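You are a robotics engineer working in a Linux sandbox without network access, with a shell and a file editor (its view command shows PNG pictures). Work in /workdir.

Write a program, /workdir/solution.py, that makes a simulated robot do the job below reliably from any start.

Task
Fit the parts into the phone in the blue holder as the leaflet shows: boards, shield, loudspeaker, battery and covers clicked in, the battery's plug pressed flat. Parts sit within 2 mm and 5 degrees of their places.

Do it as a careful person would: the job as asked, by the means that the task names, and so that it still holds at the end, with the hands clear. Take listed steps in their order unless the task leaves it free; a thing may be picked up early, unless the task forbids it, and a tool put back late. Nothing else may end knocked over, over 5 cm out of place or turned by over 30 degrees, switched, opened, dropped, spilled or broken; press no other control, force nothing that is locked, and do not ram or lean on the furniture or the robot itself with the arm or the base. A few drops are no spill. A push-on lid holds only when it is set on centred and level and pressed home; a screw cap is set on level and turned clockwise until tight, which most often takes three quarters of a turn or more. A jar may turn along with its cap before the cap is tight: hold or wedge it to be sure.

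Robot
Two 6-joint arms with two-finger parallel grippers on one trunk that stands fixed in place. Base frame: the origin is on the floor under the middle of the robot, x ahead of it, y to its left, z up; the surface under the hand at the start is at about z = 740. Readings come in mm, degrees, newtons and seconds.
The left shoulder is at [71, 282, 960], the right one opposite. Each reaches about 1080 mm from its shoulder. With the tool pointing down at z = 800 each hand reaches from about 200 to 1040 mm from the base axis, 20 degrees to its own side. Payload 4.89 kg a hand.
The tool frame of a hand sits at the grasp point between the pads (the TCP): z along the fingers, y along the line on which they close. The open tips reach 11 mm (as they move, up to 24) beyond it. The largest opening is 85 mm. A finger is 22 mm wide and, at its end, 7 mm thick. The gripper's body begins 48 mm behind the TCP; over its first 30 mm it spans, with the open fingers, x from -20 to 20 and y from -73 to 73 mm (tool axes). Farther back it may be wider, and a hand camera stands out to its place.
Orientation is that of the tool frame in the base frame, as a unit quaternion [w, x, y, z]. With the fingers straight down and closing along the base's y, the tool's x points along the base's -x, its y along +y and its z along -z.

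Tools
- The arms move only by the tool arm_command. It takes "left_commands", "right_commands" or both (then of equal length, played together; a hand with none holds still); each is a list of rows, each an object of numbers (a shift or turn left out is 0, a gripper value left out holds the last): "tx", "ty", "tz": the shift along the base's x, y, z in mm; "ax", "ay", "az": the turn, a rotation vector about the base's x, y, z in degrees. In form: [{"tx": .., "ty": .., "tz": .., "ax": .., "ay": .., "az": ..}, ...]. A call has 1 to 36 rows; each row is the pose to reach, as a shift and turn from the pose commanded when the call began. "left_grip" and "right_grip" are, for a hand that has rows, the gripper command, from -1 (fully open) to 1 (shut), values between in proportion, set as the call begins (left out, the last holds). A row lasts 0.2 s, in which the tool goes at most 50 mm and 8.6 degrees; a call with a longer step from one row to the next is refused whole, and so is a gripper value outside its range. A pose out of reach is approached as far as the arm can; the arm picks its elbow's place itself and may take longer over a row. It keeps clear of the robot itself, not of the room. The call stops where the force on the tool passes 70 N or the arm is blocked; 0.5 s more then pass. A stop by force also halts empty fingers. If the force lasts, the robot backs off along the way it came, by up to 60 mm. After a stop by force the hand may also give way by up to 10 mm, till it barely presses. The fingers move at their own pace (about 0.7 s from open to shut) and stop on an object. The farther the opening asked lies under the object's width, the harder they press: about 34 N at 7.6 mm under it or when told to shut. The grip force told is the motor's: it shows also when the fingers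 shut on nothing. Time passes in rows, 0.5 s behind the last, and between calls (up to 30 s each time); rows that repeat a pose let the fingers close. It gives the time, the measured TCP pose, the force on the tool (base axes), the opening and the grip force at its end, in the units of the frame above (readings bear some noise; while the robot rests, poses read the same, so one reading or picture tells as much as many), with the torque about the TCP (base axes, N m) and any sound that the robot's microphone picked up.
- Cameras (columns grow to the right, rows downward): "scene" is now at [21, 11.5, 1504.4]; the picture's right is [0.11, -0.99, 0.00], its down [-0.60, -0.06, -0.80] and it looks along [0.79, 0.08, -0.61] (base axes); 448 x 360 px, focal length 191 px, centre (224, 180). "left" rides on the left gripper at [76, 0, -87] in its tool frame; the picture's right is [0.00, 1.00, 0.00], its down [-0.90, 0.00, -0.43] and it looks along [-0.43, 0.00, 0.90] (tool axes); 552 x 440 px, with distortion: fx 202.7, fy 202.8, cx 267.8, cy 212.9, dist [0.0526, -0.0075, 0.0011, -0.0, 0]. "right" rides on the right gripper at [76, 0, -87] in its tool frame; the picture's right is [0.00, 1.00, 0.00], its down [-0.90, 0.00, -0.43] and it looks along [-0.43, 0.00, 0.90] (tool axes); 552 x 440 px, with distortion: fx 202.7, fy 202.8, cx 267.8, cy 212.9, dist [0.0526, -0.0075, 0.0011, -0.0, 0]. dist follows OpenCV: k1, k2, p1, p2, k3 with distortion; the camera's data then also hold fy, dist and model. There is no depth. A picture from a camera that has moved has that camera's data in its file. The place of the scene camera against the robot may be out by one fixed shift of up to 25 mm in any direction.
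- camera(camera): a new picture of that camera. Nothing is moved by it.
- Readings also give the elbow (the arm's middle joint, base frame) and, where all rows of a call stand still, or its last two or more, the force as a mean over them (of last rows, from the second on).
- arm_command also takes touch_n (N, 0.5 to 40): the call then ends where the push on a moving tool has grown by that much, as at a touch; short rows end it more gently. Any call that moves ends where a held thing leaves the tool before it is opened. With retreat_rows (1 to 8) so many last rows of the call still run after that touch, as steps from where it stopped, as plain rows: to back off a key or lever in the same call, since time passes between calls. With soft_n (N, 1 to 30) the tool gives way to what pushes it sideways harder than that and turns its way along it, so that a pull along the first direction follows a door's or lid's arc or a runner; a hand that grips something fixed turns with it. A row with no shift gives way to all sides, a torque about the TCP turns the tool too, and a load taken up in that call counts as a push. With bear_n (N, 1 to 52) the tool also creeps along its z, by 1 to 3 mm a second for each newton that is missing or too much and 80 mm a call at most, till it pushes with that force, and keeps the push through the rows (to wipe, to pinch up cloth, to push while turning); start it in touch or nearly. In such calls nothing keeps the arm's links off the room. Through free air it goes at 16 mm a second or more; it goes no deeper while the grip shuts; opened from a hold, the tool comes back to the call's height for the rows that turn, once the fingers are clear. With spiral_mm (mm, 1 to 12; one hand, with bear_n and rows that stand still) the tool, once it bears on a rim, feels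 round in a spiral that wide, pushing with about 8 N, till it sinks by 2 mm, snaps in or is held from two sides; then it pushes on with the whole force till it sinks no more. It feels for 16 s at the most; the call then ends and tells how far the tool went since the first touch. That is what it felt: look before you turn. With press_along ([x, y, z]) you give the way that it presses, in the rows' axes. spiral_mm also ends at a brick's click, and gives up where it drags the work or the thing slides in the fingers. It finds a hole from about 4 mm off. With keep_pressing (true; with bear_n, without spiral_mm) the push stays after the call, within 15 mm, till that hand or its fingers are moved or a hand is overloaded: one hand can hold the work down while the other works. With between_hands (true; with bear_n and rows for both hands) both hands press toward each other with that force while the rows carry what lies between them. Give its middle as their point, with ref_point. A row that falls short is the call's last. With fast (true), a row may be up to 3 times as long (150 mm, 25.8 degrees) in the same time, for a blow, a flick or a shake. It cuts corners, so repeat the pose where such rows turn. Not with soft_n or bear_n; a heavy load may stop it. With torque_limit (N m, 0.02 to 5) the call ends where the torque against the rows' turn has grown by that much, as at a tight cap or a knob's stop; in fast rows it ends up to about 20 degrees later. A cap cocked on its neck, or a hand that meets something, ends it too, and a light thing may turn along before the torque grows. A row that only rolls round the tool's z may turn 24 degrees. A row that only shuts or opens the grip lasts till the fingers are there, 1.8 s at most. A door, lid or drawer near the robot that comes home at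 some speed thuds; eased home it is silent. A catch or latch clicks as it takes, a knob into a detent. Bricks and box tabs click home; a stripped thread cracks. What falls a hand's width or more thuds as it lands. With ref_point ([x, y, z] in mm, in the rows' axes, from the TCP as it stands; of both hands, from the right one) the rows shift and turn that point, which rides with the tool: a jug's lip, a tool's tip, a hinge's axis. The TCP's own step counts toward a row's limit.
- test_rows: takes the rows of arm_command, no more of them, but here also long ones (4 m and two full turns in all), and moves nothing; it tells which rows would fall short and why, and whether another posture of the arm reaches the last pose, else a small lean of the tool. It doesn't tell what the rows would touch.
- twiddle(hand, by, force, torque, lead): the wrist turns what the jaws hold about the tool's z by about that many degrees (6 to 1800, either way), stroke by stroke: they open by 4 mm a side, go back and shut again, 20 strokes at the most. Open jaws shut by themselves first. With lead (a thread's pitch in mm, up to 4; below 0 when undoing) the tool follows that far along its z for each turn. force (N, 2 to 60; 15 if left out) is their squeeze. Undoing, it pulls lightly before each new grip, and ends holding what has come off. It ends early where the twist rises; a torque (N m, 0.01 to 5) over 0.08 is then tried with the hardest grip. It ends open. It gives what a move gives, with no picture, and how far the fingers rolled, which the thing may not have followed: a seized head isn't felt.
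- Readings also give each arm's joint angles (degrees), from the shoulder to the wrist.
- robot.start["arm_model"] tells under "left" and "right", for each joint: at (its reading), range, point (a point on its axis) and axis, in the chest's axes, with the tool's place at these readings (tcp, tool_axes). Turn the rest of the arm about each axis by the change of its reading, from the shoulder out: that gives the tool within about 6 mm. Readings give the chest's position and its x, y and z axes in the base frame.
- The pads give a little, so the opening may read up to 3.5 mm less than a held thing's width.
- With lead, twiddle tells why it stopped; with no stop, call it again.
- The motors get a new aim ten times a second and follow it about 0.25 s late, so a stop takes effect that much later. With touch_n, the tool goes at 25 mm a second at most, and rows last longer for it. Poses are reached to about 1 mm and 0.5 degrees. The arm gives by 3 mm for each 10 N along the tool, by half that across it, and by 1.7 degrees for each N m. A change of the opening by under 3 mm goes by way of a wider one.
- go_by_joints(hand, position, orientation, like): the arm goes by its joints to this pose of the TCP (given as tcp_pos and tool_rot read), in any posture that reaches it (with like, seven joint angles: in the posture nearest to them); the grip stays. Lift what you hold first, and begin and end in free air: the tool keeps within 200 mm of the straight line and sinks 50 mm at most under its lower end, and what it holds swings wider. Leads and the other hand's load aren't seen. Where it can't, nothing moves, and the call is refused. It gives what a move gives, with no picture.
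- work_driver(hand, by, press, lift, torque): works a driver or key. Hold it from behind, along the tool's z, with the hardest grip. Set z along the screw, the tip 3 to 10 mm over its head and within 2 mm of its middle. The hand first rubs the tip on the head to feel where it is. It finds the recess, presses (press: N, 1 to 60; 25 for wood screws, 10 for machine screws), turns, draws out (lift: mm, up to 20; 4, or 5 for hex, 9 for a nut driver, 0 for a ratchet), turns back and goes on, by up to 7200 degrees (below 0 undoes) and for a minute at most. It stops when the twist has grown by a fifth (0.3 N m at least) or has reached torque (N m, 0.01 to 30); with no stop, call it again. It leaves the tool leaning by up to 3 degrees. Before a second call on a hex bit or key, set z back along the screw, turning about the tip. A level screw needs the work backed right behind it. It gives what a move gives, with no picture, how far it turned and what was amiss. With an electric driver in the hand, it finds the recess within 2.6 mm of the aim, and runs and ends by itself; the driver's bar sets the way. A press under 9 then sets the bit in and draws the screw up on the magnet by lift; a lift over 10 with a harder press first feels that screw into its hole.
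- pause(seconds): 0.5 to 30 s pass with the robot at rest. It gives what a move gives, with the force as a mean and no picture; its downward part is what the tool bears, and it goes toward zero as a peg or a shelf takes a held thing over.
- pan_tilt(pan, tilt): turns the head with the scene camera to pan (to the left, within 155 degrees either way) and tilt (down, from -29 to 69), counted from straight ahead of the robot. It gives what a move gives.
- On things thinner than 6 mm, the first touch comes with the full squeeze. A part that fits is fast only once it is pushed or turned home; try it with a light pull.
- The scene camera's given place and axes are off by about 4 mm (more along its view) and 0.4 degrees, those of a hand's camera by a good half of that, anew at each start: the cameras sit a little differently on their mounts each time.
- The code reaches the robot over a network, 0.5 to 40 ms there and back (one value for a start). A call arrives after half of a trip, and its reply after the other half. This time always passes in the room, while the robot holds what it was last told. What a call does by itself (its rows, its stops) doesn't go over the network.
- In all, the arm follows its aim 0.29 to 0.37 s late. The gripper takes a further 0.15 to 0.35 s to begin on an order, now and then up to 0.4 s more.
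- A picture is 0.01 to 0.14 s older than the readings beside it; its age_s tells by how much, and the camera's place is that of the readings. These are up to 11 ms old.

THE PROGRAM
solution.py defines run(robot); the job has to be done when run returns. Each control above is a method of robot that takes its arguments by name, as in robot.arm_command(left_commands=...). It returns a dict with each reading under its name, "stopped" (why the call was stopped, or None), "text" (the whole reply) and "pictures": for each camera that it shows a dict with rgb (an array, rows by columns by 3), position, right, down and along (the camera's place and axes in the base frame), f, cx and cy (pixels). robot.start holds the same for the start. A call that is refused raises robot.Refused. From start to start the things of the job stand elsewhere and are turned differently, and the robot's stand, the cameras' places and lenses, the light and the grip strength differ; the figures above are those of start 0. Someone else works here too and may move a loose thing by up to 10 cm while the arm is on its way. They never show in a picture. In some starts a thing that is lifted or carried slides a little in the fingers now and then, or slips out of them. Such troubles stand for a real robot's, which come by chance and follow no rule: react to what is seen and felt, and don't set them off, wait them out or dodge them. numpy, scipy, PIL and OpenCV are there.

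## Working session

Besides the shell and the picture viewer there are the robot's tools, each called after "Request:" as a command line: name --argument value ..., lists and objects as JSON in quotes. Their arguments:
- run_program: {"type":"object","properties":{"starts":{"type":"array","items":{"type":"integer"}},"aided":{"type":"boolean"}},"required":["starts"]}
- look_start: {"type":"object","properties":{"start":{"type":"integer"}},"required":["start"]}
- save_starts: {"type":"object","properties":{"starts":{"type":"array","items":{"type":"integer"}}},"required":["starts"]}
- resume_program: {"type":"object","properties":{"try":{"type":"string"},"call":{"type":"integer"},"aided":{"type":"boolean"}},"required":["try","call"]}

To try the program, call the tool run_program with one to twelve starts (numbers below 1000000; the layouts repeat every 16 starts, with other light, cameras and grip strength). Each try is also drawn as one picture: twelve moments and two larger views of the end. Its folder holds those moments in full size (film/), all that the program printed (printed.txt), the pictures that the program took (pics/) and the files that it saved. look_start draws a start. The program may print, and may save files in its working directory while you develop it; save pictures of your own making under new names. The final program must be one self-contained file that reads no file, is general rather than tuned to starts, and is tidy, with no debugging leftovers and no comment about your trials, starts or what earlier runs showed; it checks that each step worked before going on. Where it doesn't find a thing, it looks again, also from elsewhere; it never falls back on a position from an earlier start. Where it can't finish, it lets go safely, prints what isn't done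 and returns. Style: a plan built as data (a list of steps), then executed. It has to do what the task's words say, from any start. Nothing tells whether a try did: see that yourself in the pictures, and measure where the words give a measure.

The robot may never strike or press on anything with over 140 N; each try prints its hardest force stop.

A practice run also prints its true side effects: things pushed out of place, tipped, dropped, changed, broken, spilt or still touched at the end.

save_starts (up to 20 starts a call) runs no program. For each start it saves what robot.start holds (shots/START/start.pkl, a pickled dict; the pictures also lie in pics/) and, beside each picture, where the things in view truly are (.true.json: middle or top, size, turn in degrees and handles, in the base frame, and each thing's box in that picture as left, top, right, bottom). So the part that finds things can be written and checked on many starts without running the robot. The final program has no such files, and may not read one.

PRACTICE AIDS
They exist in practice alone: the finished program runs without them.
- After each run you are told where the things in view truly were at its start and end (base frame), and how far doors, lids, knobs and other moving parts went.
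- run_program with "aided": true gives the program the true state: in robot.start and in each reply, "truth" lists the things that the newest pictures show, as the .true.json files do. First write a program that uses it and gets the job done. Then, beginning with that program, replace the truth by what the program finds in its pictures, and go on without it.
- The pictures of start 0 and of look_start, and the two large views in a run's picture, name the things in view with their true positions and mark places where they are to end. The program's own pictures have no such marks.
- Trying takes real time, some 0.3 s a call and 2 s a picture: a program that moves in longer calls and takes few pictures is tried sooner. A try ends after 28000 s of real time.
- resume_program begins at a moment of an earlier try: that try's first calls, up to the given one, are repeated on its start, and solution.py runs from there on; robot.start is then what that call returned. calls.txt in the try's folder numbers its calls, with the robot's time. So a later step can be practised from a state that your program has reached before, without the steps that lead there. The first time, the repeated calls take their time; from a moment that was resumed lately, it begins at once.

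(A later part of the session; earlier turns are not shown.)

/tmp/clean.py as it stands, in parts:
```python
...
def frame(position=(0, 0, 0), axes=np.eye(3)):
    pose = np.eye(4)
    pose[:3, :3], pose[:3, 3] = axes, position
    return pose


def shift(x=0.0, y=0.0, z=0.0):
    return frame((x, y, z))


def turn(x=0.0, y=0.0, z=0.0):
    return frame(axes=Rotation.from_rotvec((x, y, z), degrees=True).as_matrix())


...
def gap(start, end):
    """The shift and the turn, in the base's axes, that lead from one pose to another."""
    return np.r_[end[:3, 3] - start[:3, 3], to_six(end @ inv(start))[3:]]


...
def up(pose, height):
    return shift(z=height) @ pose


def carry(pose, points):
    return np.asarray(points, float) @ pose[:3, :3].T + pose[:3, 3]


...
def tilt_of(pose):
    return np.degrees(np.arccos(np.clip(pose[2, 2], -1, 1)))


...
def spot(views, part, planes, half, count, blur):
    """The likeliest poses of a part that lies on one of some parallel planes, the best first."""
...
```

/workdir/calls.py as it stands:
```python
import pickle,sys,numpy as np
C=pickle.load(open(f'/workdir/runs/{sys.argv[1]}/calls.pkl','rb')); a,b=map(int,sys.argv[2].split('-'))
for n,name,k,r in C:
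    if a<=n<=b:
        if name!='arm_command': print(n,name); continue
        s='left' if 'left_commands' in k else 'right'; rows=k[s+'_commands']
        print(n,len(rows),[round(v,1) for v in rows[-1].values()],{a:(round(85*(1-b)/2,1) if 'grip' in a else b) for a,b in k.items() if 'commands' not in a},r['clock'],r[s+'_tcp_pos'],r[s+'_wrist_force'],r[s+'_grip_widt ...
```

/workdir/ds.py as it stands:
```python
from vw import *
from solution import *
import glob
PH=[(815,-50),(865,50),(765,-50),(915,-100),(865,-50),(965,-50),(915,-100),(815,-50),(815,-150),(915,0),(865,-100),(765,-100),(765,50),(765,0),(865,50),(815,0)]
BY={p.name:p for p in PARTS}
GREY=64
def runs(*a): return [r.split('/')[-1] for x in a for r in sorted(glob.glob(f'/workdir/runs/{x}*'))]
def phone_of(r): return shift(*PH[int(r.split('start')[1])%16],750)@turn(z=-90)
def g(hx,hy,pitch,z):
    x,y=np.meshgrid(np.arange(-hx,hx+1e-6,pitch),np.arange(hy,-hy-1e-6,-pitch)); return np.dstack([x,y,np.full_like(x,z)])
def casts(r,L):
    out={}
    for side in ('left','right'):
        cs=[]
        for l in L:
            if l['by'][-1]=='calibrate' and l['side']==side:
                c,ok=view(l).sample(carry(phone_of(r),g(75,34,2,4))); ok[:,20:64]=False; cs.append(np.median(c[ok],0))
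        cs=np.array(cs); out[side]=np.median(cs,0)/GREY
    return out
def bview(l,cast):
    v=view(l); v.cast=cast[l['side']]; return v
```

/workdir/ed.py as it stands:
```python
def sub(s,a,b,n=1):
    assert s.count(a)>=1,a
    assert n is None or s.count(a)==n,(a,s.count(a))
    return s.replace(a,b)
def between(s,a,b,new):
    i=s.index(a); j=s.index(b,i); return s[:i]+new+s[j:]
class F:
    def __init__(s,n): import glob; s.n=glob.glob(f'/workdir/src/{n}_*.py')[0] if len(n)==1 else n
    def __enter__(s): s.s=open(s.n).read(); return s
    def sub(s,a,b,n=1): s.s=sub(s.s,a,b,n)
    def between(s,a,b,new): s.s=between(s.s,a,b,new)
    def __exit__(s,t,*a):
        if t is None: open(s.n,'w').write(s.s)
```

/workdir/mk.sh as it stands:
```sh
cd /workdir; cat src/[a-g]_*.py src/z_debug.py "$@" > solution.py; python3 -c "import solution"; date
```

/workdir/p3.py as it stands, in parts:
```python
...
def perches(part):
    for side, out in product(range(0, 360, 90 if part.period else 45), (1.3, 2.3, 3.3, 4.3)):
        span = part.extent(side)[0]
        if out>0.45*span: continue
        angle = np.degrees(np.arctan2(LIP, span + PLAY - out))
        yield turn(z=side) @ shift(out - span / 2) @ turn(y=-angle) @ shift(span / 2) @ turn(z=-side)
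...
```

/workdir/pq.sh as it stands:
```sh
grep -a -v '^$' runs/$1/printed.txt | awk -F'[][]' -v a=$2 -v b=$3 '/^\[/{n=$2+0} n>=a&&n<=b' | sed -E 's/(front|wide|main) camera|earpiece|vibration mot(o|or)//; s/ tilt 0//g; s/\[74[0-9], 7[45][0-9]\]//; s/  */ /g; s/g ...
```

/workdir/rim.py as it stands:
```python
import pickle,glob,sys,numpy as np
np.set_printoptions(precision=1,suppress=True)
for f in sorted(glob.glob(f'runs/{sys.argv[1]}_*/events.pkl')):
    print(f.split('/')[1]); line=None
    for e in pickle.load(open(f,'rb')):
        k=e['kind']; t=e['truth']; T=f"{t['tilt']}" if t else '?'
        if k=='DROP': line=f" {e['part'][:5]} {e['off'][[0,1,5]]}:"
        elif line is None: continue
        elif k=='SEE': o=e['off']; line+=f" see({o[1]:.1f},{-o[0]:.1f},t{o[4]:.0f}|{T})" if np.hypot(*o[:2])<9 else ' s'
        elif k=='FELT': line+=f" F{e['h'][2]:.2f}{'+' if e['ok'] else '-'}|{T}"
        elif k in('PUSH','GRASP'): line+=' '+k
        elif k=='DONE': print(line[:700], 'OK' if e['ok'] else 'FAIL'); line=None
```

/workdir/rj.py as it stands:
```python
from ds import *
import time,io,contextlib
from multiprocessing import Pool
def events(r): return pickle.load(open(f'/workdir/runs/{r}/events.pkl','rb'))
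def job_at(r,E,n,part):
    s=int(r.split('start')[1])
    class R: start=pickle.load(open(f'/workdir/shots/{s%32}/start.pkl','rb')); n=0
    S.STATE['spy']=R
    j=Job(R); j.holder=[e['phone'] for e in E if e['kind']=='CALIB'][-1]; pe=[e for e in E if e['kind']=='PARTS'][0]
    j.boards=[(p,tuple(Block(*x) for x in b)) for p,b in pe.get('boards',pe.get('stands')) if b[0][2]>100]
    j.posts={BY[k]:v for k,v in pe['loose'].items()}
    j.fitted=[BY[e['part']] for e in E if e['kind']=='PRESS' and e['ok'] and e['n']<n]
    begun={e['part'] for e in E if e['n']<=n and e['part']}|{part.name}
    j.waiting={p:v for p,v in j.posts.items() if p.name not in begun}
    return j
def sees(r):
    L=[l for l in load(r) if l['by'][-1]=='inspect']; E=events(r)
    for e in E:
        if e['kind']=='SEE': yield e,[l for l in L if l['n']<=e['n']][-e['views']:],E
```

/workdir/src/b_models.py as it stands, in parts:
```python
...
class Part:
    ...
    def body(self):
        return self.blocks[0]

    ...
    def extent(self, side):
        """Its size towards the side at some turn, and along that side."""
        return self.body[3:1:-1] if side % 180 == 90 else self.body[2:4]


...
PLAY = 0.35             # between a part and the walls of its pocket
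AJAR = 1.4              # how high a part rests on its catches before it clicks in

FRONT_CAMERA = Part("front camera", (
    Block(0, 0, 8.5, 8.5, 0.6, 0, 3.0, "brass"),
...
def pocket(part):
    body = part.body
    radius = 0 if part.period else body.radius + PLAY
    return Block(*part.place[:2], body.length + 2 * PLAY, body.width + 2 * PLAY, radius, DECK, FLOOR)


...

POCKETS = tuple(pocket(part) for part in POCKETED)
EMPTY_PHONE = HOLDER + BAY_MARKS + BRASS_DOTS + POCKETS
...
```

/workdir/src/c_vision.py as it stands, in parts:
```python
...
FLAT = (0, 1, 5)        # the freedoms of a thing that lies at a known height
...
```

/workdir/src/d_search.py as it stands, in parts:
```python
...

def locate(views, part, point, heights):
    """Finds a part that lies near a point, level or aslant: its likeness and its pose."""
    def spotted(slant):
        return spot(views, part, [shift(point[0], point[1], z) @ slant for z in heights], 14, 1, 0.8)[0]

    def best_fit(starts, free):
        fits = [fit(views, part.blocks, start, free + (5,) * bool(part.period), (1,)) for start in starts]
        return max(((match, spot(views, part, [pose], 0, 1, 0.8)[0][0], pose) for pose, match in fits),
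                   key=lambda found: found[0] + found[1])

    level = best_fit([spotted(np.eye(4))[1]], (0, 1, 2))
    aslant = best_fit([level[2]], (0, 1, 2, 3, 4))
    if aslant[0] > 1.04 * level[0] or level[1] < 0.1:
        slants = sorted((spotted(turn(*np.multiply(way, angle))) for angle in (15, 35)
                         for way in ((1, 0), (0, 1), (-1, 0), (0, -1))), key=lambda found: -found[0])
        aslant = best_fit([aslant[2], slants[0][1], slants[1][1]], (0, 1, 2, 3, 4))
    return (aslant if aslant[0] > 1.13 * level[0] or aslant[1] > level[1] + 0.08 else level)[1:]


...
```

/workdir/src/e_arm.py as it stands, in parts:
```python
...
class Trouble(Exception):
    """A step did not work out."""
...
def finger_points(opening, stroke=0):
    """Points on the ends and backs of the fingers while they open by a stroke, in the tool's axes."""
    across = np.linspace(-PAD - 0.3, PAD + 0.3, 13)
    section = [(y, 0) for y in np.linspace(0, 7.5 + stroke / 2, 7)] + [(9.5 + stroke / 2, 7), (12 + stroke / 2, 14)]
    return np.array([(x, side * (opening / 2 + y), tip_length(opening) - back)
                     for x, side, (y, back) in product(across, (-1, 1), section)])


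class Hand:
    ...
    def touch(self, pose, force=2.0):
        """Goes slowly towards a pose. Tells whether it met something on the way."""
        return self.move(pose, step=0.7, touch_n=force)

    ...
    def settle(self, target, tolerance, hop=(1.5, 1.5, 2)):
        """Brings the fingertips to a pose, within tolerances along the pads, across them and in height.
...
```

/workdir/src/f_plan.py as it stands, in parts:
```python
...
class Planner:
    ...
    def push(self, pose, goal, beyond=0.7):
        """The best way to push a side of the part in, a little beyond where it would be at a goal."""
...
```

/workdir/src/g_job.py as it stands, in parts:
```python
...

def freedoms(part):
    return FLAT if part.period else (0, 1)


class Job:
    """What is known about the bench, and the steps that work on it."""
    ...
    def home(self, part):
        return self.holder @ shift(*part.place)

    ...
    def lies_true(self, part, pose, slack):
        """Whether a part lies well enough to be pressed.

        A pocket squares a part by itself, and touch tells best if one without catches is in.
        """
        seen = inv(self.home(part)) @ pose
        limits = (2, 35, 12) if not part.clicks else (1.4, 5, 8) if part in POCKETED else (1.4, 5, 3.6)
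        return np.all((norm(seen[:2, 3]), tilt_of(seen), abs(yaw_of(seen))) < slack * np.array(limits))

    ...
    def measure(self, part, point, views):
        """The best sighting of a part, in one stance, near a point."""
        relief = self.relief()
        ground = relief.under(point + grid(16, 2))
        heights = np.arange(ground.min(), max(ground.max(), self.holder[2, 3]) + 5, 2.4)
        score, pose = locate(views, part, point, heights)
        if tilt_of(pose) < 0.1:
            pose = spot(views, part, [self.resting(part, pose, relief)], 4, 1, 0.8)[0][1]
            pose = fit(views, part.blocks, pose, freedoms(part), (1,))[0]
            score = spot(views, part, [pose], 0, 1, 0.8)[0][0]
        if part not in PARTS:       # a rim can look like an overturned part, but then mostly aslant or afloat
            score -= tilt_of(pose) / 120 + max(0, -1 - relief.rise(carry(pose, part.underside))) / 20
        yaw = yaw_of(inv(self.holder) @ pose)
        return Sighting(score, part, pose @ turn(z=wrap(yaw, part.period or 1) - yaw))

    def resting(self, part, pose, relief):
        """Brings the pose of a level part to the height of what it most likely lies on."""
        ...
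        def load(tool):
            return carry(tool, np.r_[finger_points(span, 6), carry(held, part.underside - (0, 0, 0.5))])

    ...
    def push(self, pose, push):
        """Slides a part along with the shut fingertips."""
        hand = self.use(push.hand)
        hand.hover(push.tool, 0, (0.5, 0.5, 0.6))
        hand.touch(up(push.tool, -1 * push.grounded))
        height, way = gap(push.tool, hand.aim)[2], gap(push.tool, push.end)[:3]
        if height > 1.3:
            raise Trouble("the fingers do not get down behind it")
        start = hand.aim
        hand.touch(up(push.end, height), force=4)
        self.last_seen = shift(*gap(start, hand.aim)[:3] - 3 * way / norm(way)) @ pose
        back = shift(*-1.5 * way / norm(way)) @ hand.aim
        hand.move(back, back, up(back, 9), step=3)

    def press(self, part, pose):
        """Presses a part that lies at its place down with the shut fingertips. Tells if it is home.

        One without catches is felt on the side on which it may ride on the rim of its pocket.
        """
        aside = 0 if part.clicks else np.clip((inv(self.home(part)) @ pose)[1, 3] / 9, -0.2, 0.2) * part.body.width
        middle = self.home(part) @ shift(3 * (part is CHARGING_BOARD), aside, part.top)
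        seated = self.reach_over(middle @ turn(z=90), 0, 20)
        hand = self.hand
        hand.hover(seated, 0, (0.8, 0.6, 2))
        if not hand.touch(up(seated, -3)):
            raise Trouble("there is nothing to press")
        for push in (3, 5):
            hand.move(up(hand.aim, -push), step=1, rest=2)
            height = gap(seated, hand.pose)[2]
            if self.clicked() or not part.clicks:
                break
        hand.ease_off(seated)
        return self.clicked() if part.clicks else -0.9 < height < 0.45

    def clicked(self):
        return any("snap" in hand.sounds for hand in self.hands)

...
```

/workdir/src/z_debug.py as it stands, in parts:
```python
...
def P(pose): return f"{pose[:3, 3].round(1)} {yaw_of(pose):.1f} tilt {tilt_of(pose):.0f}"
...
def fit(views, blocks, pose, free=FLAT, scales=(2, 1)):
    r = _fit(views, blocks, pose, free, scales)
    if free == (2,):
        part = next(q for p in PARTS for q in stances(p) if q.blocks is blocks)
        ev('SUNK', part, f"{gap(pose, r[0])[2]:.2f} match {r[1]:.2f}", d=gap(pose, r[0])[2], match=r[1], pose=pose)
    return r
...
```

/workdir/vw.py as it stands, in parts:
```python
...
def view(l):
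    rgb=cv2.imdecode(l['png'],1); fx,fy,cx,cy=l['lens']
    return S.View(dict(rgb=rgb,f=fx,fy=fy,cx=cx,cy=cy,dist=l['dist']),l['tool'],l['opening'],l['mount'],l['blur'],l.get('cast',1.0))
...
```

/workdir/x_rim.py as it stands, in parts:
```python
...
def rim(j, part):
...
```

```bash
cd /workdir && cat > p4.py <<'E'
from rj import *
import collections
rows=[]
for r in runs('022','023','024','025','026','027','038','039'):
    C={c[0]:c for c in pickle.load(open(f'runs/{r}/calls.pkl','rb'))}
    for e in events(r):
        if e['kind']!='PUSH': continue
        n=next((n for n in range(e['n']+1,e['n']+28) if n in C and C[n][2].get('touch_n')==4),None)
        if n is None: continue
        def pose(n):
            _,_,k,q=C[n]; s='left' if 'left_commands' in k else 'right'; w,x,y,z=q[s+'_tool_rot']; return frame(q[s+'_tcp_pos'],Rotation.from_quat((x,y,z,w)).as_matrix()),k[s+'_commands'][-1],bool(q['stopped'])
        a,_,touched=pose(n-1); b,row,stop=pose(n)
        rows.append((carry(a,finger_points(0))[:,2].min()-750,touched,stop,np.hypot(row['tx'],row['ty'])-norm(gap(a,b)[:2])))
R=np.array(rows); print(len(R))
for touched in (1,0):
    print('touched',touched)
    Q=R[R[:,1]==touched]
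    for z in np.unique((Q[:,0]*2).round()/2):
        q=Q[(Q[:,0]*2).round()/2==z]; print('  ',z,len(q),'stopped',int(q[:,2].sum()),'short>2.5:',int((q[:,3]>2.5).sum()))
E
python3 p4.py; cat > p5.py <<'E'
from p3 import *
def one(d):
    part=BY[d['part']]; home=d['holder']@shift(*part.place); V=[view(l) for l in d['L']]; out=[]
    for p in [np.eye(4),*perches(part)]:
        q,m=fit(V,part.blocks,home@p,freedoms(part),(1,)); out.append((m,spot(V,part,[q],0,1,0.8)[0][0],p,inv(home)@q))
    return out
if __name__=='__main__':
    D=pickle.load(open('perch.pkl','rb')); t=time.time()
    with Pool(2) as P: R=P.map(one,D)
    print(time.time()-t); pickle.dump(R,open('perch_fit.pkl','wb'))
E
OMP_NUM_THREADS=1 OPENBLAS_NUM_THREADS=1 python3 p5.py
```

```text
217
touched 1
   -10.5 11 stopped 3 short>2.5: 3
   -10.0 8 stopped 0 short>2.5: 0
   -9.0 1 stopped 0 short>2.5: 0
   -8.5 3 stopped 2 short>2.5: 2
   -8.0 1 stopped 0 short>2.5: 0
   -5.0 1 stopped 0 short>2.5: 0
   -4.5 1 stopped 0 short>2.5: 0
   -4.0 1 stopped 0 short>2.5: 0
   -2.5 2 stopped 2 short>2.5: 2
   -2.0 2 stopped 1 short>2.5: 1
   -1.0 1 stopped 1 short>2.5: 1
   -0.0 1 stopped 0 short>2.5: 0
   3.0 2 stopped 1 short>2.5: 0
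   5.0 1 stopped 0 short>2.5: 0
   5.5 6 stopped 0 short>2.5: 0
   6.0 3 stopped 0 short>2.5: 0
   7.0 2 stopped 0 short>2.5: 0
   7.5 2 stopped 0 short>2.5: 0
   8.0 2 stopped 0 short>2.5: 0
   8.5 2 stopped 0 short>2.5: 0
touched 0
   -10.5 12 stopped 9 short>2.5: 7
   -10.0 7 stopped 5 short>2.5: 4
   -9.5 9 stopped 2 short>2.5: 2
   -9.0 20 stopped 9 short>2.5: 7
   -8.5 7 stopped 0 short>2.5: 0
   -8.0 3 stopped 1 short>2.5: 1
   -7.5 1 stopped 0 short>2.5: 0
   -6.0 1 stopped 1 short>2.5: 0
   -5.5 2 stopped 1 short>2.5: 1
   -4.5 1 stopped 1 short>2.5: 1
   -4.0 2 stopped 0 short>2.5: 0
   -3.5 1 stopped 0 short>2.5: 0
   -3.0 1 stopped 0 short>2.5: 0
   -2.0 1 stopped 0 short>2.5: 0
   -0.5 1 stopped 1 short>2.5: 1
   1.0 2 stopped 0 short>2.5: 0
   2.5 1 stopped 1 short>2.5: 1
   3.0 3 stopped 2 short>2.5: 0
   4.0 10 stopped 7 short>2.5: 7
   4.5 11 stopped 8 short>2.5: 7
   5.0 11 stopped 7 short>2.5: 4
   5.5 12 stopped 3 short>2.5: 2
   6.0 1 stopped 0 short>2.5: 0
   6.5 3 stopped 0 short>2.5: 0
   7.0 4 stopped 1 short>2.5: 1
   7.5 10 stopped 5 short>2.5: 5
   8.0 6 stopped 4 short>2.5: 3
   8.5 3 stopped 0 short>2.5: 0
   9.0 1 stopped 0 short>2.5: 0
   10.5 1 stopped 0 short>2.5: 0
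   11.5 1 stopped 0 short>2.5: 0
   12.5 1 stopped 0 short>2.5: 0
   13.0 1 stopped 0 short>2.5: 0
   14.5 2 stopped 0 short>2.5: 0
   15.0 1 stopped 0 short>2.5: 0
   15.5 1 stopped 0 short>2.5: 0
   16.0 1 stopped 0 short>2.5: 0
   17.5 1 stopped 0 short>2.5: 0
   22.5 1 stopped 0 short>2.5: 0
   23.0 2 stopped 0 short>2.5: 0
   23.5 2 stopped 0 short>2.5: 0
   24.0 2 stopped 0 short>2.5: 0
270.36643528938293
```

```bash
cd /workdir && cat > p6.py <<'E'
from p3 import *
D=pickle.load(open('perch.pkl','rb')); R=pickle.load(open('perch_fit.pkl','rb'))
for name,key in (('ratio',lambda h:np.log(max(h[0],.05))),('ratio-drift',lambda h:np.log(max(h[0],.05))-0.03*norm(gap(h[2],h[3])[:2])**2),('spot',lambda h:h[1]-0.02*norm(gap(h[2],h[3])[:2])**2),('both',lambda h:np.log(max(h[0],.05))+h[1]-0.04*norm(gap(h[2],h[3])[:2])**2)):
    print(name)
    for p in sorted({d['part'] for d in D}):
        a=[];b=[];e=[]
        for d,r in zip(D,R):
            if d['part']!=p: continue
            best=max(r[1:],key=key); s=key(best)-key(r[0])
            if d['tilt']>2: b.append(s); e.append(norm(carry(d['holder']@shift(*BY[p].place)@best[3],(0,0,1))[:2]-carry(phone_of(d['r']),BY[p].place)[:2]-d['d']))
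            else: a.append(s)
        print('  ',p[:6],'seated',np.percentile(a,[0,50,90,97,100]).round(2),'perched',np.percentile(b,[0,5,10,25,50,100]).round(2),'err',np.percentile(e,[50,90,100]).round(1))
E
python3 p6.py
```

```text
ratio
   earpie seated [-0.28 -0.14 -0.06 -0.04  0.01] perched [0.   0.04 0.09 0.15 0.19 0.45] err [0.5 0.9 1. ]
   front  seated [-0.28 -0.07 -0.01  0.04  0.14] perched [-0.12 -0.08 -0.03  0.01  0.02  0.26] err [0.5 0.9 1.2]
   main c seated [-0.3  -0.16 -0.09 -0.08 -0.05] perched [0.01 0.05 0.06 0.11 0.16 0.33] err [0.8 1.4 1.9]
   vibrat seated [-0.35 -0.07  0.07  0.12  0.24] perched [0.06 0.06 0.07 0.07 0.15 0.99] err [0.8 1.9 4.3]
   wide c seated [-0.17 -0.01  0.08  0.15  0.2 ] perched [-0.08  0.01  0.02  0.05  0.09  0.62] err [0.6 1.6 2.7]
ratio-drift
   earpie seated [-0.32 -0.16 -0.1  -0.06 -0.05] perched [0.01 0.04 0.09 0.14 0.18 0.47] err [0.5 0.9 1. ]
   front  seated [-0.31 -0.09 -0.01  0.03  0.13] perched [-0.12 -0.09 -0.05  0.01  0.12  0.44] err [0.6 1.1 1.2]
   main c seated [-0.35 -0.18 -0.11 -0.08 -0.05] perched [0.11 0.12 0.15 0.16 0.19 0.43] err [0.8 1.4 1.6]
   vibrat seated [-0.38 -0.08  0.05  0.16  0.21] perched [0.03 0.04 0.05 0.15 0.19 1.06] err [0.8 1.1 2.2]
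   wide c seated [-0.2  -0.03  0.06  0.12  0.19] perched [-0.05 -0.01  0.01  0.07  0.13  0.66] err [0.6 1.4 2.7]
spot
   earpie seated [-0.24 -0.14 -0.08 -0.06 -0.04] perched [-0.    0.03  0.04  0.08  0.1   0.21] err [0.5 0.9 1. ]
   front  seated [-0.19 -0.05 -0.01  0.01  0.02] perched [0.03 0.03 0.03 0.06 0.11 0.32] err [0.6 1.2 1.2]
   main c seated [-0.19 -0.07 -0.03 -0.02 -0.  ] perched [0.04 0.07 0.08 0.1  0.11 0.33] err [0.8 1.4 1.6]
   vibrat seated [-0.19 -0.05 -0.01  0.01  0.02] perched [0.09 0.11 0.12 0.14 0.18 0.35] err [0.6 1.  1.2]
   wide c seated [-0.2  -0.09 -0.05 -0.01  0.  ] perched [-0.03 -0.01  0.01  0.05  0.1   0.31] err [0.6 1.1 2.4]
both
   earpie seated [-0.61 -0.33 -0.24 -0.2  -0.16] perched [0.05 0.08 0.13 0.21 0.29 0.67] err [0.5 0.9 1. ]
   front  seated [-0.45 -0.18 -0.08 -0.05  0.05] perched [-0.09 -0.05 -0.    0.06  0.2   0.7 ] err [0.6 1.2 1.2]
   main c seated [-0.56 -0.28 -0.18 -0.16 -0.09] perched [0.18 0.2  0.21 0.24 0.27 0.61] err [0.8 1.4 1.6]
   vibrat seated [-0.49 -0.15 -0.03  0.05  0.1 ] perched [0.09 0.12 0.14 0.19 0.36 1.21] err [0.7 0.9 0.9]
   wide c seated [-0.4  -0.14  0.01  0.07  0.17] perched [-0.1  -0.02  0.01  0.06  0.2   0.89] err [0.5 1.4 2.7]
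```

```bash
cd /workdir && cat > p7.py <<'E'
from p3 import *
D=pickle.load(open('perch.pkl','rb')); R=pickle.load(open('perch_fit.pkl','rb'))
for w in (0.01,0.02,0.04):
  for h in (-9,0,0.02,0.04,0.06):
    key=lambda x:x[1]-w*norm(gap(x[2],x[3])[:2])**2
    fp=fn=loc=0; err=[]
    for d,r in zip(D,R):
        b=max(r,key=key)
        if d['score']-h>key(b): tilt=d['off'][4]; xy=d['off'][:2]; loc+=1
        else: tilt=tilt_of(b[3]); xy=b[3][:2,3]
        if d['tilt']>5: fp+=tilt<5
        elif d['tilt']<=2: fn+=tilt>5
    print(w,h,'perched seen level',fp,'seated seen tilted',fn,'located kept',loc)
print(sum(d['tilt']>5 for d in D),len(D))
E
python3 p7.py
```

```text
0.01 -9 perched seen level 93 seated seen tilted 7 located kept 585
0.01 0 perched seen level 8 seated seen tilted 9 located kept 429
0.01 0.02 perched seen level 8 seated seen tilted 12 located kept 22
0.01 0.04 perched seen level 6 seated seen tilted 12 located kept 7
0.01 0.06 perched seen level 7 seated seen tilted 12 located kept 3
0.02 -9 perched seen level 93 seated seen tilted 7 located kept 585
0.02 0 perched seen level 10 seated seen tilted 6 located kept 445
0.02 0.02 perched seen level 9 seated seen tilted 10 located kept 86
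0.02 0.04 perched seen level 8 seated seen tilted 10 located kept 17
0.02 0.06 perched seen level 8 seated seen tilted 10 located kept 7
0.04 -9 perched seen level 93 seated seen tilted 7 located kept 585
0.04 0 perched seen level 13 seated seen tilted 5 located kept 462
0.04 0.02 perched seen level 8 seated seen tilted 9 located kept 193
0.04 0.04 perched seen level 7 seated seen tilted 14 located kept 75
0.04 0.06 perched seen level 8 seated seen tilted 18 located kept 25
145 585
```

```bash
cd /workdir && python3 - <<'E'
from ed import *
with F('b') as f:
    f.sub('''POCKETS = tuple(pocket(part)''','''def seats(part):
    """How a small part can lie at its place: in its pocket, or with one side still up on the rim."""
    yield np.eye(4)
    for side in range(0, 360, 90 if part.period else 45):
        span = part.extent(side)[0]
        for out in np.arange(1.3, min(5, 0.45 * span)):
            slant = np.degrees(np.arctan2(PERCH, span + PLAY - out))
            yield turn(z=side) @ shift(out - span / 2) @ turn(y=-slant) @ shift(span / 2) @ turn(z=-side)


POCKETS = tuple(pocket(part)''')
    f.sub('''before it clicks in
''','''before it clicks in
PERCH = 3.0             # how high one side rests where it has missed the pocket
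''')
with F('d') as f:
    f.sub('''def locate(views, part, point, heights):''','''def refine(views, part, start, stiffness=0.0):
    """Slides a part in its own plane till it matches: its likeness, less some for the way, and its pose."""
    pose = fit(views, part.blocks, start, FLAT if part.period else (0, 1), (1,))[0]
    return spot(views, part, [pose], 0, 1, 0.8)[0][0] - stiffness * norm(gap(start, pose)[:2]) ** 2, pose


def locate(views, part, point, heights):''')
with F('g') as f:
    f.sub('''def freedoms(part):
    return FLAT if part.period else (0, 1)


''','')
    f.sub('''            pose = spot(views, part, [self.resting(part, pose, relief)], 4, 1, 0.8)[0][1]
            pose = fit(views, part.blocks, pose, freedoms(part), (1,))[0]
            score = spot(views, part, [pose], 0, 1, 0.8)[0][0]
''','''            score, pose = refine(views, part, spot(views, part, [self.resting(part, pose, relief)], 4, 1, 0.8)[0][1])
''')
    f.sub('''part.underside))) / 20
''','''part.underside))) / 20
        elif not part.clicks and norm(gap(pose, self.home(part))[:2]) < 5:
            score, pose = max((score, pose), *(refine(views, part, self.home(part) @ seat, 0.02)
                                               for seat in seats(part)), key=lambda found: found[0])
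''')
    f.sub('''        hand.touch(up(push.tool, -1 * push.grounded))
''','''        if not hand.touch(up(push.tool, -1 * push.grounded)) and push.grounded:     # the ground is further on
            hand.settle(up(push.tool, 0.3), (1.2, 1.2, 0.3), hop=(0.7, 0.7, 2))
''')
    f.sub('''        aside = 0 if part.clicks else np.clip((inv(self.home(part)) @ pose)[1, 3] / 9, -0.2, 0.2) * part.body.width
''','''        seen = inv(self.home(part)) @ pose
        aside = 0 if part.clicks else np.clip(seen[1, 3] / 9 - seen[1, 2], -0.2, 0.2) * part.body.width
''')
    f.sub('''        return self.clicked() if part.clicks else -0.9 < height < 0.45
''','''        if not part.clicks and height < -0.7:
            raise Trouble("its pocket feels empty")
        return self.clicked() if part.clicks else height < 0.45
''')
E
grep -n freedoms src/*.py; sh mk.sh x_rim.py
```

```text
src/c_vision.py:7:FLAT = (0, 1, 5)        # the freedoms of a thing that lies at a known height
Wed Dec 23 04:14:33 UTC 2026
```

Request:
run_program --starts '[138,149,123,126,131]' --aided true

```text
start 138: the program ran to its end; ended at 720 s after 460 calls; force stops 0; side effects: none; picture: runs/040_start138/film.png
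truly, at the start (base frame, mm): main camera middle [769.0, 143.0, 755.0], turned -86.0 degrees; wide camera middle [831.0, 203.0, 755.0], turned -100.0 degrees; front camera middle [768.0, 85.0, 754.0], turned -88.0 degrees; earpiece middle [771.0, 205.0, 754.0], turned -97.0 degrees; main board middle [829.0, 145.0, 754.0], turned -89.0 degrees; copper shield can middle [828.0, 83.0, 752.0], turned -96.0 degrees; charging board middle [861.0, -338.0, 754.0], turned -74.0 degrees; loudspeaker box middle [850.0, -284.0, 754.0], turned -85.0 degrees; yellow-edged phone battery middle [759.0, -339.0, 754.0], turned -77.0 degrees; main board cover middle [902.0, 169.0, 752.0], turned -95.0 degrees; white antenna cover middle [872.0, -395.0, 752.0], turned -75.0 degrees; steel heater tube middle [795.0, 305.0, 789.0], turned -90.0 degrees; knurled ring nut middle [720.0, 315.0, 747.0], turned -90.0 degrees; new heater middle [855.0, 305.0, 782.0], turned -90.0 degrees; heater stand middle [855.0, 305.0, 753.0], turned -90.0 degrees; battery parts board middle [816.0, -347.0, 746.0], turned -79.0 degrees
truly, at the end (base frame, mm): main camera middle [840.0, -30.0, 756.0], turned -90.0 degrees; wide camera middle [840.0, -49.0, 756.0], turned -90.0 degrees; front camera middle [890.0, -26.0, 755.0], turned -90.0 degrees; vibration motor middle [891.0, -167.0, 755.0], turned -119.0 degrees; main board middle [829.0, 145.0, 754.0], turned -89.0 degrees; copper shield can middle [828.0, 83.0, 752.0], turned -96.0 degrees; charging board middle [861.0, -338.0, 754.0], turned -74.0 degrees; loudspeaker box middle [850.0, -284.0, 754.0], turned -85.0 degrees; yellow-edged phone battery middle [759.0, -339.0, 754.0], turned -77.0 degrees; main board cover middle [902.0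, 169.0, 752.0], turned -95.0 degrees; white antenna cover middle [872.0, -395.0, 752.0], turned -75.0 degrees; knurled ring nut middle [720.0, 315.0, 747.0], turned -90.0 degrees; steel heater tube middle [795.0, 305.0, 789.0], turned -90.0 degrees; battery parts board middle [816.0, -347.0, 746.0], turned -79.0 degrees; new heater middle [855.0, 305.0, 782.0], turned -90.0 degrees; heater stand middle [855.0, 305.0, 753.0], turned -90.0 degrees
truly, parts that move: battery ribbon plug turns from 0 (shut) to 70 (open) degrees: 45 at the start, 45 to 45 on the way, 45 at the end

start 149: the program ran to its end; ended at 585 s after 391 calls; force stops 0; side effects: none; picture: runs/040_start149/film.png
truly, at the start (base frame, mm): main camera middle [798.0, 200.0, 755.0], turned -84.0 degrees; wide camera middle [858.0, 262.0, 755.0], turned -98.0 degrees; main board middle [858.0, 204.0, 754.0], turned -87.0 degrees; copper shield can middle [858.0, 142.0, 752.0], turned -94.0 degrees; yellow-edged phone battery middle [875.0, -291.0, 754.0], turned -67.0 degrees; main board cover middle [930.0, 229.0, 752.0], turned -93.0 degrees; white antenna cover middle [996.0, -326.0, 752.0], turned -65.0 degrees; knurled ring nut middle [820.0, 365.0, 747.0], turned -90.0 degrees; steel heater tube middle [895.0, 355.0, 789.0], turned -90.0 degrees; small parts board middle [870.0, 200.0, 746.0], turned -90.0 degrees
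truly, at the end (base frame, mm): main camera middle [939.0, 20.0, 756.0], turned -91.0 degrees; wide camera middle [939.0, 1.0, 756.0], turned -90.0 degrees; front camera middle [989.0, 24.0, 755.0], turned -90.0 degrees; earpiece middle [968.0, 25.0, 755.0], turned -90.0 degrees; vibration motor middle [991.0, -117.0, 755.0], turned -130.0 degrees; main board middle [858.0, 203.0, 754.0], turned -87.0 degrees; copper shield can middle [858.0, 141.0, 752.0], turned -94.0 degrees; charging board middle [975.0, -271.0, 754.0], turned -64.0 degrees; yellow-edged phone battery middle [875.0, -291.0, 754.0], turned -67.0 degrees; main board cover middle [930.0, 229.0, 752.0], turned -93.0 degrees; white antenna cover middle [996.0, -326.0, 752.0], turned -65.0 degrees; knurled ring nut middle [820.0, 365.0, 747.0], turned -90.0 degrees; steel heater tube middle [895.0, 355.0, 789.0], turned -90.0 degrees
truly, parts that move: battery ribbon plug turns from 0 (shut) to 70 (open) degrees: 45 at the start, 45 to 45 on the way, 45 at the end

start 123: the program ran to its end; ended at 770 s after 484 calls; force stops 0; side effects: none; picture: runs/040_start123/film.png
truly, at the start (base frame, mm): main camera middle [660.0, 156.0, 755.0], turned -90.0 degrees; wide camera middle [726.0, 212.0, 755.0], turned -104.0 degrees; front camera middle [654.0, 99.0, 754.0], turned -92.0 degrees; earpiece middle [666.0, 218.0, 754.0], turned -101.0 degrees; main board middle [720.0, 154.0, 754.0], turned -93.0 degrees; copper shield can middle [714.0, 93.0, 752.0], turned -100.0 degrees; charging board middle [772.0, -348.0, 754.0], turned -65.0 degrees; loudspeaker box middle [753.0, -296.0, 754.0], turned -76.0 degrees; yellow-edged phone battery middle [672.0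, -365.0, 754.0], turned -68.0 degrees; main board cover middle [794.0, 173.0, 752.0], turned -99.0 degrees; white antenna cover middle [792.0, -402.0, 752.0], turned -66.0 degrees; steel heater tube middle [695.0, 305.0, 789.0], turned -90.0 degrees; knurled ring nut middle [620.0, 315.0, 747.0], turned -90.0 degrees; empty phone frame middle [765.0, -100.0, 754.0], turned -90.0 degrees; new heater middle [755.0, 305.0, 782.0], turned -90.0 degrees; battery parts board middle [730.0, -363.0, 746.0], turned -70.0 degrees
truly, at the end (base frame, mm): main camera middle [739.0, -30.0, 756.0], turned -90.0 degrees; wide camera middle [739.0, -49.0, 756.0], turned -90.0 degrees; front camera middle [790.0, -25.0, 755.0], turned -90.0 degrees; earpiece middle [769.0, -24.0, 755.0], turned -90.0 degrees; vibration motor middle [791.0, -166.0, 755.0], turned -128.0 degrees; main board middle [720.0, 154.0, 754.0], turned -93.0 degrees; copper shield can middle [714.0, 93.0, 752.0], turned -100.0 degrees; charging board middle [772.0, -348.0, 754.0], turned -65.0 degrees; loudspeaker box middle [753.0, -296.0, 754.0], turned -76.0 degrees; yellow-edged phone battery middle [672.0, -365.0, 754.0], turned -68.0 degrees; main board cover middle [794.0, 173.0, 752.0], turned -99.0 degrees; white antenna cover middle [792.0, -402.0, 752.0], turned -66.0 degrees; knurled ring nut middle [620.0, 315.0, 747.0], turned -90.0 degrees; steel heater tube middle [695.0, 305.0, 789.0], turned -90.0 degrees; battery ribbon plug middle [662.0, -318.0, 761.0], turned to 45.0 degrees (shut 0.0, open 70.0); battery parts board middle [730.0, -363.0, 746.0], turned -70.0 degrees
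truly, parts that move: battery ribbon plug turns from 0 (shut) to 70 (open) degrees: 45 at the start, 45 to 45 on the way, 45 at the end

start 126: the program ran to its end; ended at 744 s after 490 calls; force stops 0; side effects: none; picture: runs/040_start126/film.png
truly, at the start (base frame, mm): main camera middle [736.0, 245.0, 755.0], turned -74.0 degrees; wide camera middle [784.0, 317.0, 755.0], turned -88.0 degrees; front camera middle [746.0, 188.0, 754.0], turned -76.0 degrees; earpiece middle [725.0, 306.0, 754.0], turned -85.0 degrees; main board middle [794.0, 260.0, 754.0], turned -77.0 degrees; copper shield can middle [805.0, 199.0, 752.0], turned -84.0 degrees; charging board middle [871.0, -185.0, 754.0], turned -86.0 degrees; loudspeaker box middle [872.0, -130.0, 754.0], turned -97.0 degrees; yellow-edged phone battery middle [771.0, -165.0, 754.0], turned -89.0 degrees; main board cover middle [861.0, 298.0, 752.0], turned -83.0 degrees; white antenna cover middle [870.0, -243.0, 752.0], turned -87.0 degrees; battery parts board middle [826.0, -184.0, 746.0], turned -91.0 degrees; knurled ring nut middle [720.0, 465.0, 747.0], turned -90.0 degrees; steel heater tube middle [795.0, 455.0, 789.0], turned -90.0 degrees; empty phone frame middle [865.0, 50.0, 754.0], turned -90.0 degrees; small parts board middle [807.0, 258.0, 746.0], turned -80.0 degrees
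truly, at the end (base frame, mm): main camera middle [839.0, 120.0, 756.0], turned -90.0 degrees; wide camera middle [839.0, 100.0, 756.0], turned -90.0 degrees; front camera middle [889.0, 124.0, 755.0], turned -90.0 degrees; earpiece middle [868.0, 125.0, 755.0], turned -90.0 degrees; vibration motor middle [891.0, -17.0, 755.0], turned -120.0 degrees; charging board middle [871.0, -185.0, 754.0], turned -86.0 degrees; loudspeaker box middle [872.0, -130.0, 754.0], turned -97.0 degrees; yellow-edged phone battery middle [771.0, -165.0, 754.0], turned -89.0 degrees; main board cover middle [861.0, 298.0, 752.0], turned -83.0 degrees; white antenna cover middle [870.0, -243.0, 752.0], turned -87.0 degrees; steel heater tube middle [795.0, 455.0, 789.0], turned -90.0 degrees; heater stand middle [855.0, 455.0, 753.0], turned -90.0 degrees; small parts board middle [807.0, 258.0, 746.0], turned -80.0 degrees; purple cloth middle [885.0, -528.0, 761.0], its own corners [[811.0, -482.0, 747.0], [876.0, -546.0, 740.0], [842.0, -577.0, 758.0], [911.0, -437.0, 742.0]], 24% lying open
truly, parts that move: battery ribbon plug turns from 0 (shut) to 70 (open) degrees: 45 at the start, 45 to 45 on the way, 45 at the end

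start 131: the program ran to its end; ended at 689 s after 440 calls; force stops 0; side effects: none; picture: runs/040_start131/film.png
truly, at the start (base frame, mm): main camera middle [753.0, 134.0, 755.0], turned -83.0 degrees; wide camera middle [812.0, 198.0, 755.0], turned -97.0 degrees; front camera middle [755.0, 76.0, 754.0], turned -85.0 degrees; earpiece middle [752.0, 196.0, 754.0], turned -94.0 degrees; vibration motor middle [886.0, 87.0, 754.0], turned -89.0 degrees; main board middle [813.0, 140.0, 754.0], turned -86.0 degrees; copper shield can middle [815.0, 78.0, 752.0], turned -93.0 degrees; charging board middle [971.0, -359.0, 754.0], turned -85.0 degrees; loudspeaker box middle [971.0, -304.0, 754.0], turned -96.0 degrees; yellow-edged phone battery middle [871.0, -340.0, 754.0], turned -88.0 degrees; main board cover middle [885.0, 167.0, 752.0], turned -92.0 degrees; white antenna cover middle [970.0, -417.0, 752.0], turned -86.0 degrees; battery parts board middle [926.0, -358.0, 746.0], turned -90.0 degrees; knurled ring nut middle [770.0, 315.0, 747.0], turned -90.0 degrees; steel heater tube middle [845.0, 305.0, 789.0], turned -90.0 degrees; small parts board middle [825.0, 136.0, 746.0], turned -89.0 degrees
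truly, at the end (base frame, mm): main camera middle [888.0, -31.0, 756.0], turned -90.0 degrees; wide camera middle [889.0, -49.0, 756.0], turned -91.0 degrees; front camera middle [939.0, -25.0, 755.0], turned -90.0 degrees; earpiece middle [918.0, -25.0, 755.0], turned -90.0 degrees; vibration motor middle [941.0, -167.0, 755.0], turned -122.0 degrees; main board middle [813.0, 140.0, 754.0], turned -86.0 degrees; copper shield can middle [815.0, 78.0, 752.0], turned -93.0 degrees; charging board middle [971.0, -359.0, 754.0], turned -85.0 degrees; loudspeaker box middle [971.0, -304.0, 754.0], turned -96.0 degrees; yellow-edged phone battery middle [871.0, -340.0, 754.0], turned -88.0 degrees; main board cover middle [885.0, 167.0, 752.0], turned -92.0 degrees; white antenna cover middle [970.0, -417.0, 752.0], turned -86.0 degrees; knurled ring nut middle [770.0, 315.0, 747.0], turned -90.0 degrees; steel heater tube middle [845.0, 305.0, 789.0], turned -90.0 degrees; new heater middle [905.0, 305.0, 782.0], turned -90.0 degrees
truly, parts that move: battery ribbon plug turns from 0 (shut) to 70 (open) degrees: 45 at the start, 45 to 45 on the way, 45 at the end
```

```bash
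cd /workdir && python3 rim.py 040; grep -a -h -E "Looking again|Trace" runs/040_*/printed.txt | cut -c1-120
```

```text
040_start123
 front [ 0.  -1.7  0.2]: see(0.2,-1.2,t22|23) F-0.41+|0 OK
 earpi [-1.6 -0.1  4.9]: see(-2.1,0.2,t13|12) PUSH see(-1.1,-0.0,t12|12) F1.69-|12 see(-0.8,0.5,t8|12) PUSH see(-0.2,0.6,t0|0) F0.09+|0 OK
 wide  [ 1.8 -0.3  1.9]: see(-0.1,0.6,t0|0) F-0.11+|0 OK
 wide  [-2.1  0.1 -3.6]: see(-2.8,0.5,t20|19) PUSH see(0.5,0.2,t0|0) F0.09+|0 OK
 wide  [-2.1 -0.1 -2.7]: see(-2.2,0.1,t18|18) PUSH see(0.0,-0.2,t0|0) F-0.01+|0 OK
 wide  [ 0.1  1.9 -4.8]: see(-0.3,2.3,t18|18) PUSH see(0.0,0.1,t0|0) F-0.11+|0 OK
 main  [ 0.1 -2.1  4.2]: see(0.4,-2.1,t14|13) PUSH see(0.2,0.2,t0|0) F-0.01+|0 OK
 vibra [-1.7 -0.  -0.4]: see(0.4,0.1,t0|0) F-0.11+|0 OK
040_start126
 front [-1.4 -0.   1.3]: see(-0.1,-0.1,t0|0) F-0.31+|0 OK
 earpi [-1.5  0.2 -0.1]: see(-0.3,0.2,t0|0) F-0.21+|0 OK
 wide  [ 0.5 -2.1  1.1]: see(2.0,0.1,t18|24) F-0.11+|0 OK
 wide  [ 1.8  0.2 -4.5]: see(-0.3,0.6,t0|0) F-0.11+|0 OK
 wide  [-1.8  0.3 -2.2]: see(0.1,0.3,t0|0) F-0.01+|0 OK
 wide  [-1.7 -0.6  1.6]: see(-1.8,0.5,t18|18) F1.89-|18 see(-0.6,-0.3,t0|18) F0.89-|20 see(-0.8,0.2,t0|20) PUSH see(-0.7,-0.4,t0|20) F0.89-|22 see(-2.4,-0.2,t0|22) PUSH see(-0.8,-0.0,t0|20) F1.09-|21 see(-2.3,0.3,t0|21) PUSH see(0.5,0.5,t0|0) F-0.01+|0 OK
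 main  [ 0.3  1.7 -3.2]: see(0.4,0.0,t0|0) F-0.01+|0 OK
 vibra [-1.7 -0.2 -3.7]: see(-1.7,-0.3,t18|0) F-0.01+|0 OK
040_start131
 front [-1.7  0.4  0.6]: see(-0.3,1.7,t22|24) see(-0.3,1.3,t18|24) F-0.27+|0 OK
 earpi [-1.7  0.   0.2]: see(0.8,-0.1,t0|0) F0.09+|0 OK
 wide  [ 0.3  2.1 -3.6]: see(-0.6,2.6,t14|18) PUSH see(-1.0,0.6,t0|0) F-0.11+|0 OK
 wide  [-2.  -0.8 -5.2]: see(-1.1,0.5,t11|18) F1.69-|21 see(-1.0,0.5,t0|21) PUSH see(-1.2,-0.2,t10|19) F1.39-|19 see(-2.0,-0.3,t17|19) PUSH see(-0.8,0.4,t0|0) F0.19+|0 OK
 main  [ 0.8 -1.9  2.1]: see(-0.0,-2.2,t14|13) PUSH see(0.0,0.1,t0|0) F-0.11+|0 OK
 vibra [-1.6  0.5  0.5]: see(-0.1,-0.2,t0|0) F-0.11+|0 OK
040_start138
 front [1.4 0.5 4.8]: see(1.8,0.2,t25|24) F1.39-|23 see(2.0,-0.0,t25|23) PUSH see(0.0,0.1,t0|0) F-0.01+|0 OK
 earpi [-1.5 -0.5  0.7]: see(-2.0,-0.0,t13|12) F1.79-|12 see(-1.8,0.3,t13|12) PUSH see(-0.0,0.3,t0|0) F0.29+|0 OK
 wide  [-1.8 -1.1 -2.4]: see(-0.5,0.7,t0|0) F-0.21+|0 OK
 wide  [-0.1  1.7  0.6]: see(-1.0,0.6,t0|0) F0.09+|0 OK
 wide  [-0.  -1.9  2.1]: see(0.3,-2.0,t18|18) PUSH see(-0.4,0.2,t0|0) F-0.01+|0 OK
 wide  [ 0.3 -1.7  0.1]: see(-1.0,0.1,t0|0) F-0.01+|0 OK
 main  [-0.1 -1.8 -1.2]: see(-0.5,-2.2,t14|13) PUSH see(-0.5,0.1,t0|0) F0.09+|0 OK
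 vibra [-1.9  0.7  3.7]: s see(-2.2,-0.2,t20|20) PUSH see(0.2,-0.2,t0|0) F-0.21+|0 OK
040_start149
 front [-0.1 -1.3 -1.4]: see(-0.2,-1.4,t22|23) F-0.17+|0 OK
 earpi [-1.6 -0.1 -0.6]: see(-0.5,0.2,t0|0) F0.21+|0 OK
 wide  [ 2.1  0.5 -0.8]: see(2.7,0.5,t20|20) PUSH see(-1.2,0.7,t0|0) F-0.11+|0 OK
 wide  [0.4 1.9 2.5]: see(-0.7,0.8,t0|0) F0.09+|0 OK
 wide  [-0.   1.8  3.8]: see(-0.4,2.6,t20|20) PUSH see(-0.4,-0.2,t0|0) F-0.21+|0 OK
 wide  [ 0.3 -1.8  1. ]: see(-0.4,-2.5,t16|19) PUSH see(-0.8,0.3,t0|0) F-0.01+|0 OK
 main  [-1.7  0.2 -2.9]: see(-0.2,0.3,t0|0) F-0.11+|0 OK
 vibra [-1.6  0.4  1.6]: see(-0.7,0.3,t0|0) F-0.31+|0 OK
```

```bash
cd /workdir && sh pq.sh 040_start126 285 400 | grep -E "SEE|PUSH|FELT"; python3 calls.py 040_start126 300-400 | grep -B3 "'touch_n': 4" | cut -c1-170;  sh pq.sh 040_start123 105 160 | grep -E "SEE|PUSH|FELT"; python3 calls.py 040_start123 100-160 | grep -B2 "'touch_n': 4" | cut -c1-170
```

```text
[287] SEE 0.31 u2 off [-0.2 -0.8 0. 3. 0. ] T[836, 101, 757] -88 tilt 20 [753, 762]
[287] PUSH left lean 0 head 0 cost -0.3 G way [ 0.01 -4.5 0. ]
[297] SEE 0.33 u2 off [ 0.4 -0.7 0. -0.4 0. ] T[836, 100, 757] -89 tilt 20 [753, 762]
[307] FELT [ 0.14 -0.49 0.89] [-0.5 0.5 5.4] T[836, 100, 757] -89 tilt 22 [753, 762]
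[311] SEE 0.24 u2 off [ 0.2 -2.4 2.5 -0.6 0. ] T[836, 100, 757] -89 tilt 22 [753, 762]
[311] PUSH left lean 0 head -90 cost -0.9 G way [6. 0.02 0. ]
[323] SEE 0.27 u2 off [ 0. -0.8 0. 1. 0. ] T[836, 101, 757] -90 tilt 20 [753, 762]
[334] FELT [ 0.42 -0.19 1.09] [-0.1 0.7 4.9] T[836, 101, 757] -90 tilt 21 [753, 762]
[338] SEE 0.30 u2 off [-0.3 -2.3 2.5 -1.5 0. ] T[836, 101, 757] -90 tilt 21 [753, 762]
[338] PUSH left lean 0 head 0 cost -0.8 G way [6. 0.02 0. ]
[353] SEE 0.44 u2 off [-0.5 0.5 0. -0.2 0. ] T[839, 101, 756] -90 [753, 758]
[362] FELT [-0.18 1.01 -0.01] [-1.7 2.2 5.6] T[839, 100, 756] -90 [753, 758]
[366] SEE 0.34 u2 [735.7 244.6 752. ] -76.4 T[736, 245, 755] -74 [752, 757]
[394] SEE 0.53 u2 off [-0. 0.4 0. -0.6 0. ] T[839, 120, 756] -90 [753, 759]
314 3 [0.2, 0.2, -0.0, 0.0, 0.0, -0.0] {} 477.7 [822.1, 100.3, 788.7] [-0.3, 0.2, 0.0] 0.0 17.5  
315 3 [-0.1, 0.0, -0.0, 0.0, 0.0, -0.0] {} 479.0 [822.0, 100.2, 788.7] [-0.8, 0.3, -0.2] 0.0 17.8  
316 10 [0.0, 0.0, -7.0, 0.0, 0.0, 0.0] {'touch_n': 2.0} 481.9 [822.6, 101.0, 782.0] [-0.6, 0.4, 0.1] 0.0 18.6 stopped in row 10 (left hand): the force on the tool changed
317 9 [6.0, 0.0, 0.0, 0.0, 0.0, 0.0] {'touch_n': 4} 484.3 [825.6, 100.2, 782.3] [0.1, 0.3, 0.2] 0.0 18.0 stopped in row 9 (left hand): the force on the tool changed by as
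--
344 3 [0.0, -0.3, 0.1, 0.0, 0.0, 0.0] {} 524.4 [817.6, 101.1, 788.4] [0.0, 0.3, -0.5] 0.0 18.8  
345 10 [0.0, 0.0, -7.0, -0.0, 0.0, 0.0] {'touch_n': 2.0} 527.1 [817.3, 100.7, 782.4] [-0.6, 0.0, 0.5] 0.0 13.0  
346 3 [0.1, 0.1, 1.1, 0.0, 0.0, 0.0] {} 528.4 [817.2, 100.8, 782.7] [-0.1, -0.2, 0.3] 0.0 18.8  
347 9 [6.0, 0.0, 0.0, -0.0, 0.0, 0.0] {'touch_n': 4} 530.8 [822.8, 100.2, 782.6] [-0.1, 0.3, 0.8] 0.0 13.1  
[118] SEE 0.42 u2 off [-0.2 -2.1 1.7 1.8 12.9] T[766, -25, 757] -87 tilt 12 [753, 760]
[118] PUSH left lean 6 head 90 cost -2.9 G way [4.5 0.02 0. ]
[129] SEE 0.49 u2 off [ 0. -1.1 1.6 1.1 12.1] T[767, -25, 757] -87 tilt 12 [753, 760]
[139] FELT [ 0.19 -0.52 1.69] [-0.8 -1.2 5.1] T[767, -24, 757] -90 tilt 12 [753, 760]
[143] SEE 0.52 u2 off [-0.5 -0.8 1.1 0.7 8. ] T[767, -24, 757] -90 tilt 12 [753, 760]
[143] PUSH left lean 12 head -90 cost -1.2 G way [4.5 0.02 0. ]
[156] SEE 0.57 u2 off [-0.6 -0.2 0. -0.6 0. ] T[768, -24, 755] -90 [753, 757]
121 10 [0.0, 0.0, -7.0, -0.0, -0.0, -0.0] {'touch_n': 2.0} 196.1 [749.5, -22.6, 782.2] [-1.0, 0.9, 1.9] 0.3 10.0  
122 3 [0.0, 0.2, 1.2, -0.0, 0.0, -0.0] {} 197.4 [750.1, -22.4, 782.7] [-0.3, -0.4, 0.3] 0.3 15.5  
123 7 [4.5, 0.0, 0.0, -0.0, -0.0, -0.0] {'touch_n': 4} 199.5 [753.6, -21.4, 782.4] [0.5, -0.4, 0.8] 0.3 9.9  
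--
148 3 [0.0, -0.1, -0.2, 0.0, -0.0, 0.0] {} 241.2 [749.4, -27.2, 787.3] [0.1, -0.1, 0.1] 0.0 15.8  
149 10 [0.0, 0.0, -7.0, -0.0, -0.0, -0.0] {'touch_n': 2.0} 243.9 [749.8, -27.8, 781.5] [-0.3, 0.2, -0.5] 0.0 9.9  
150 7 [4.5, 0.0, 0.0, -0.0, -0.0, -0.0] {'touch_n': 4} 246.0 [752.9, -27.7, 781.4] [0.0, -0.6, 1.3] 0.0 10.4  
```

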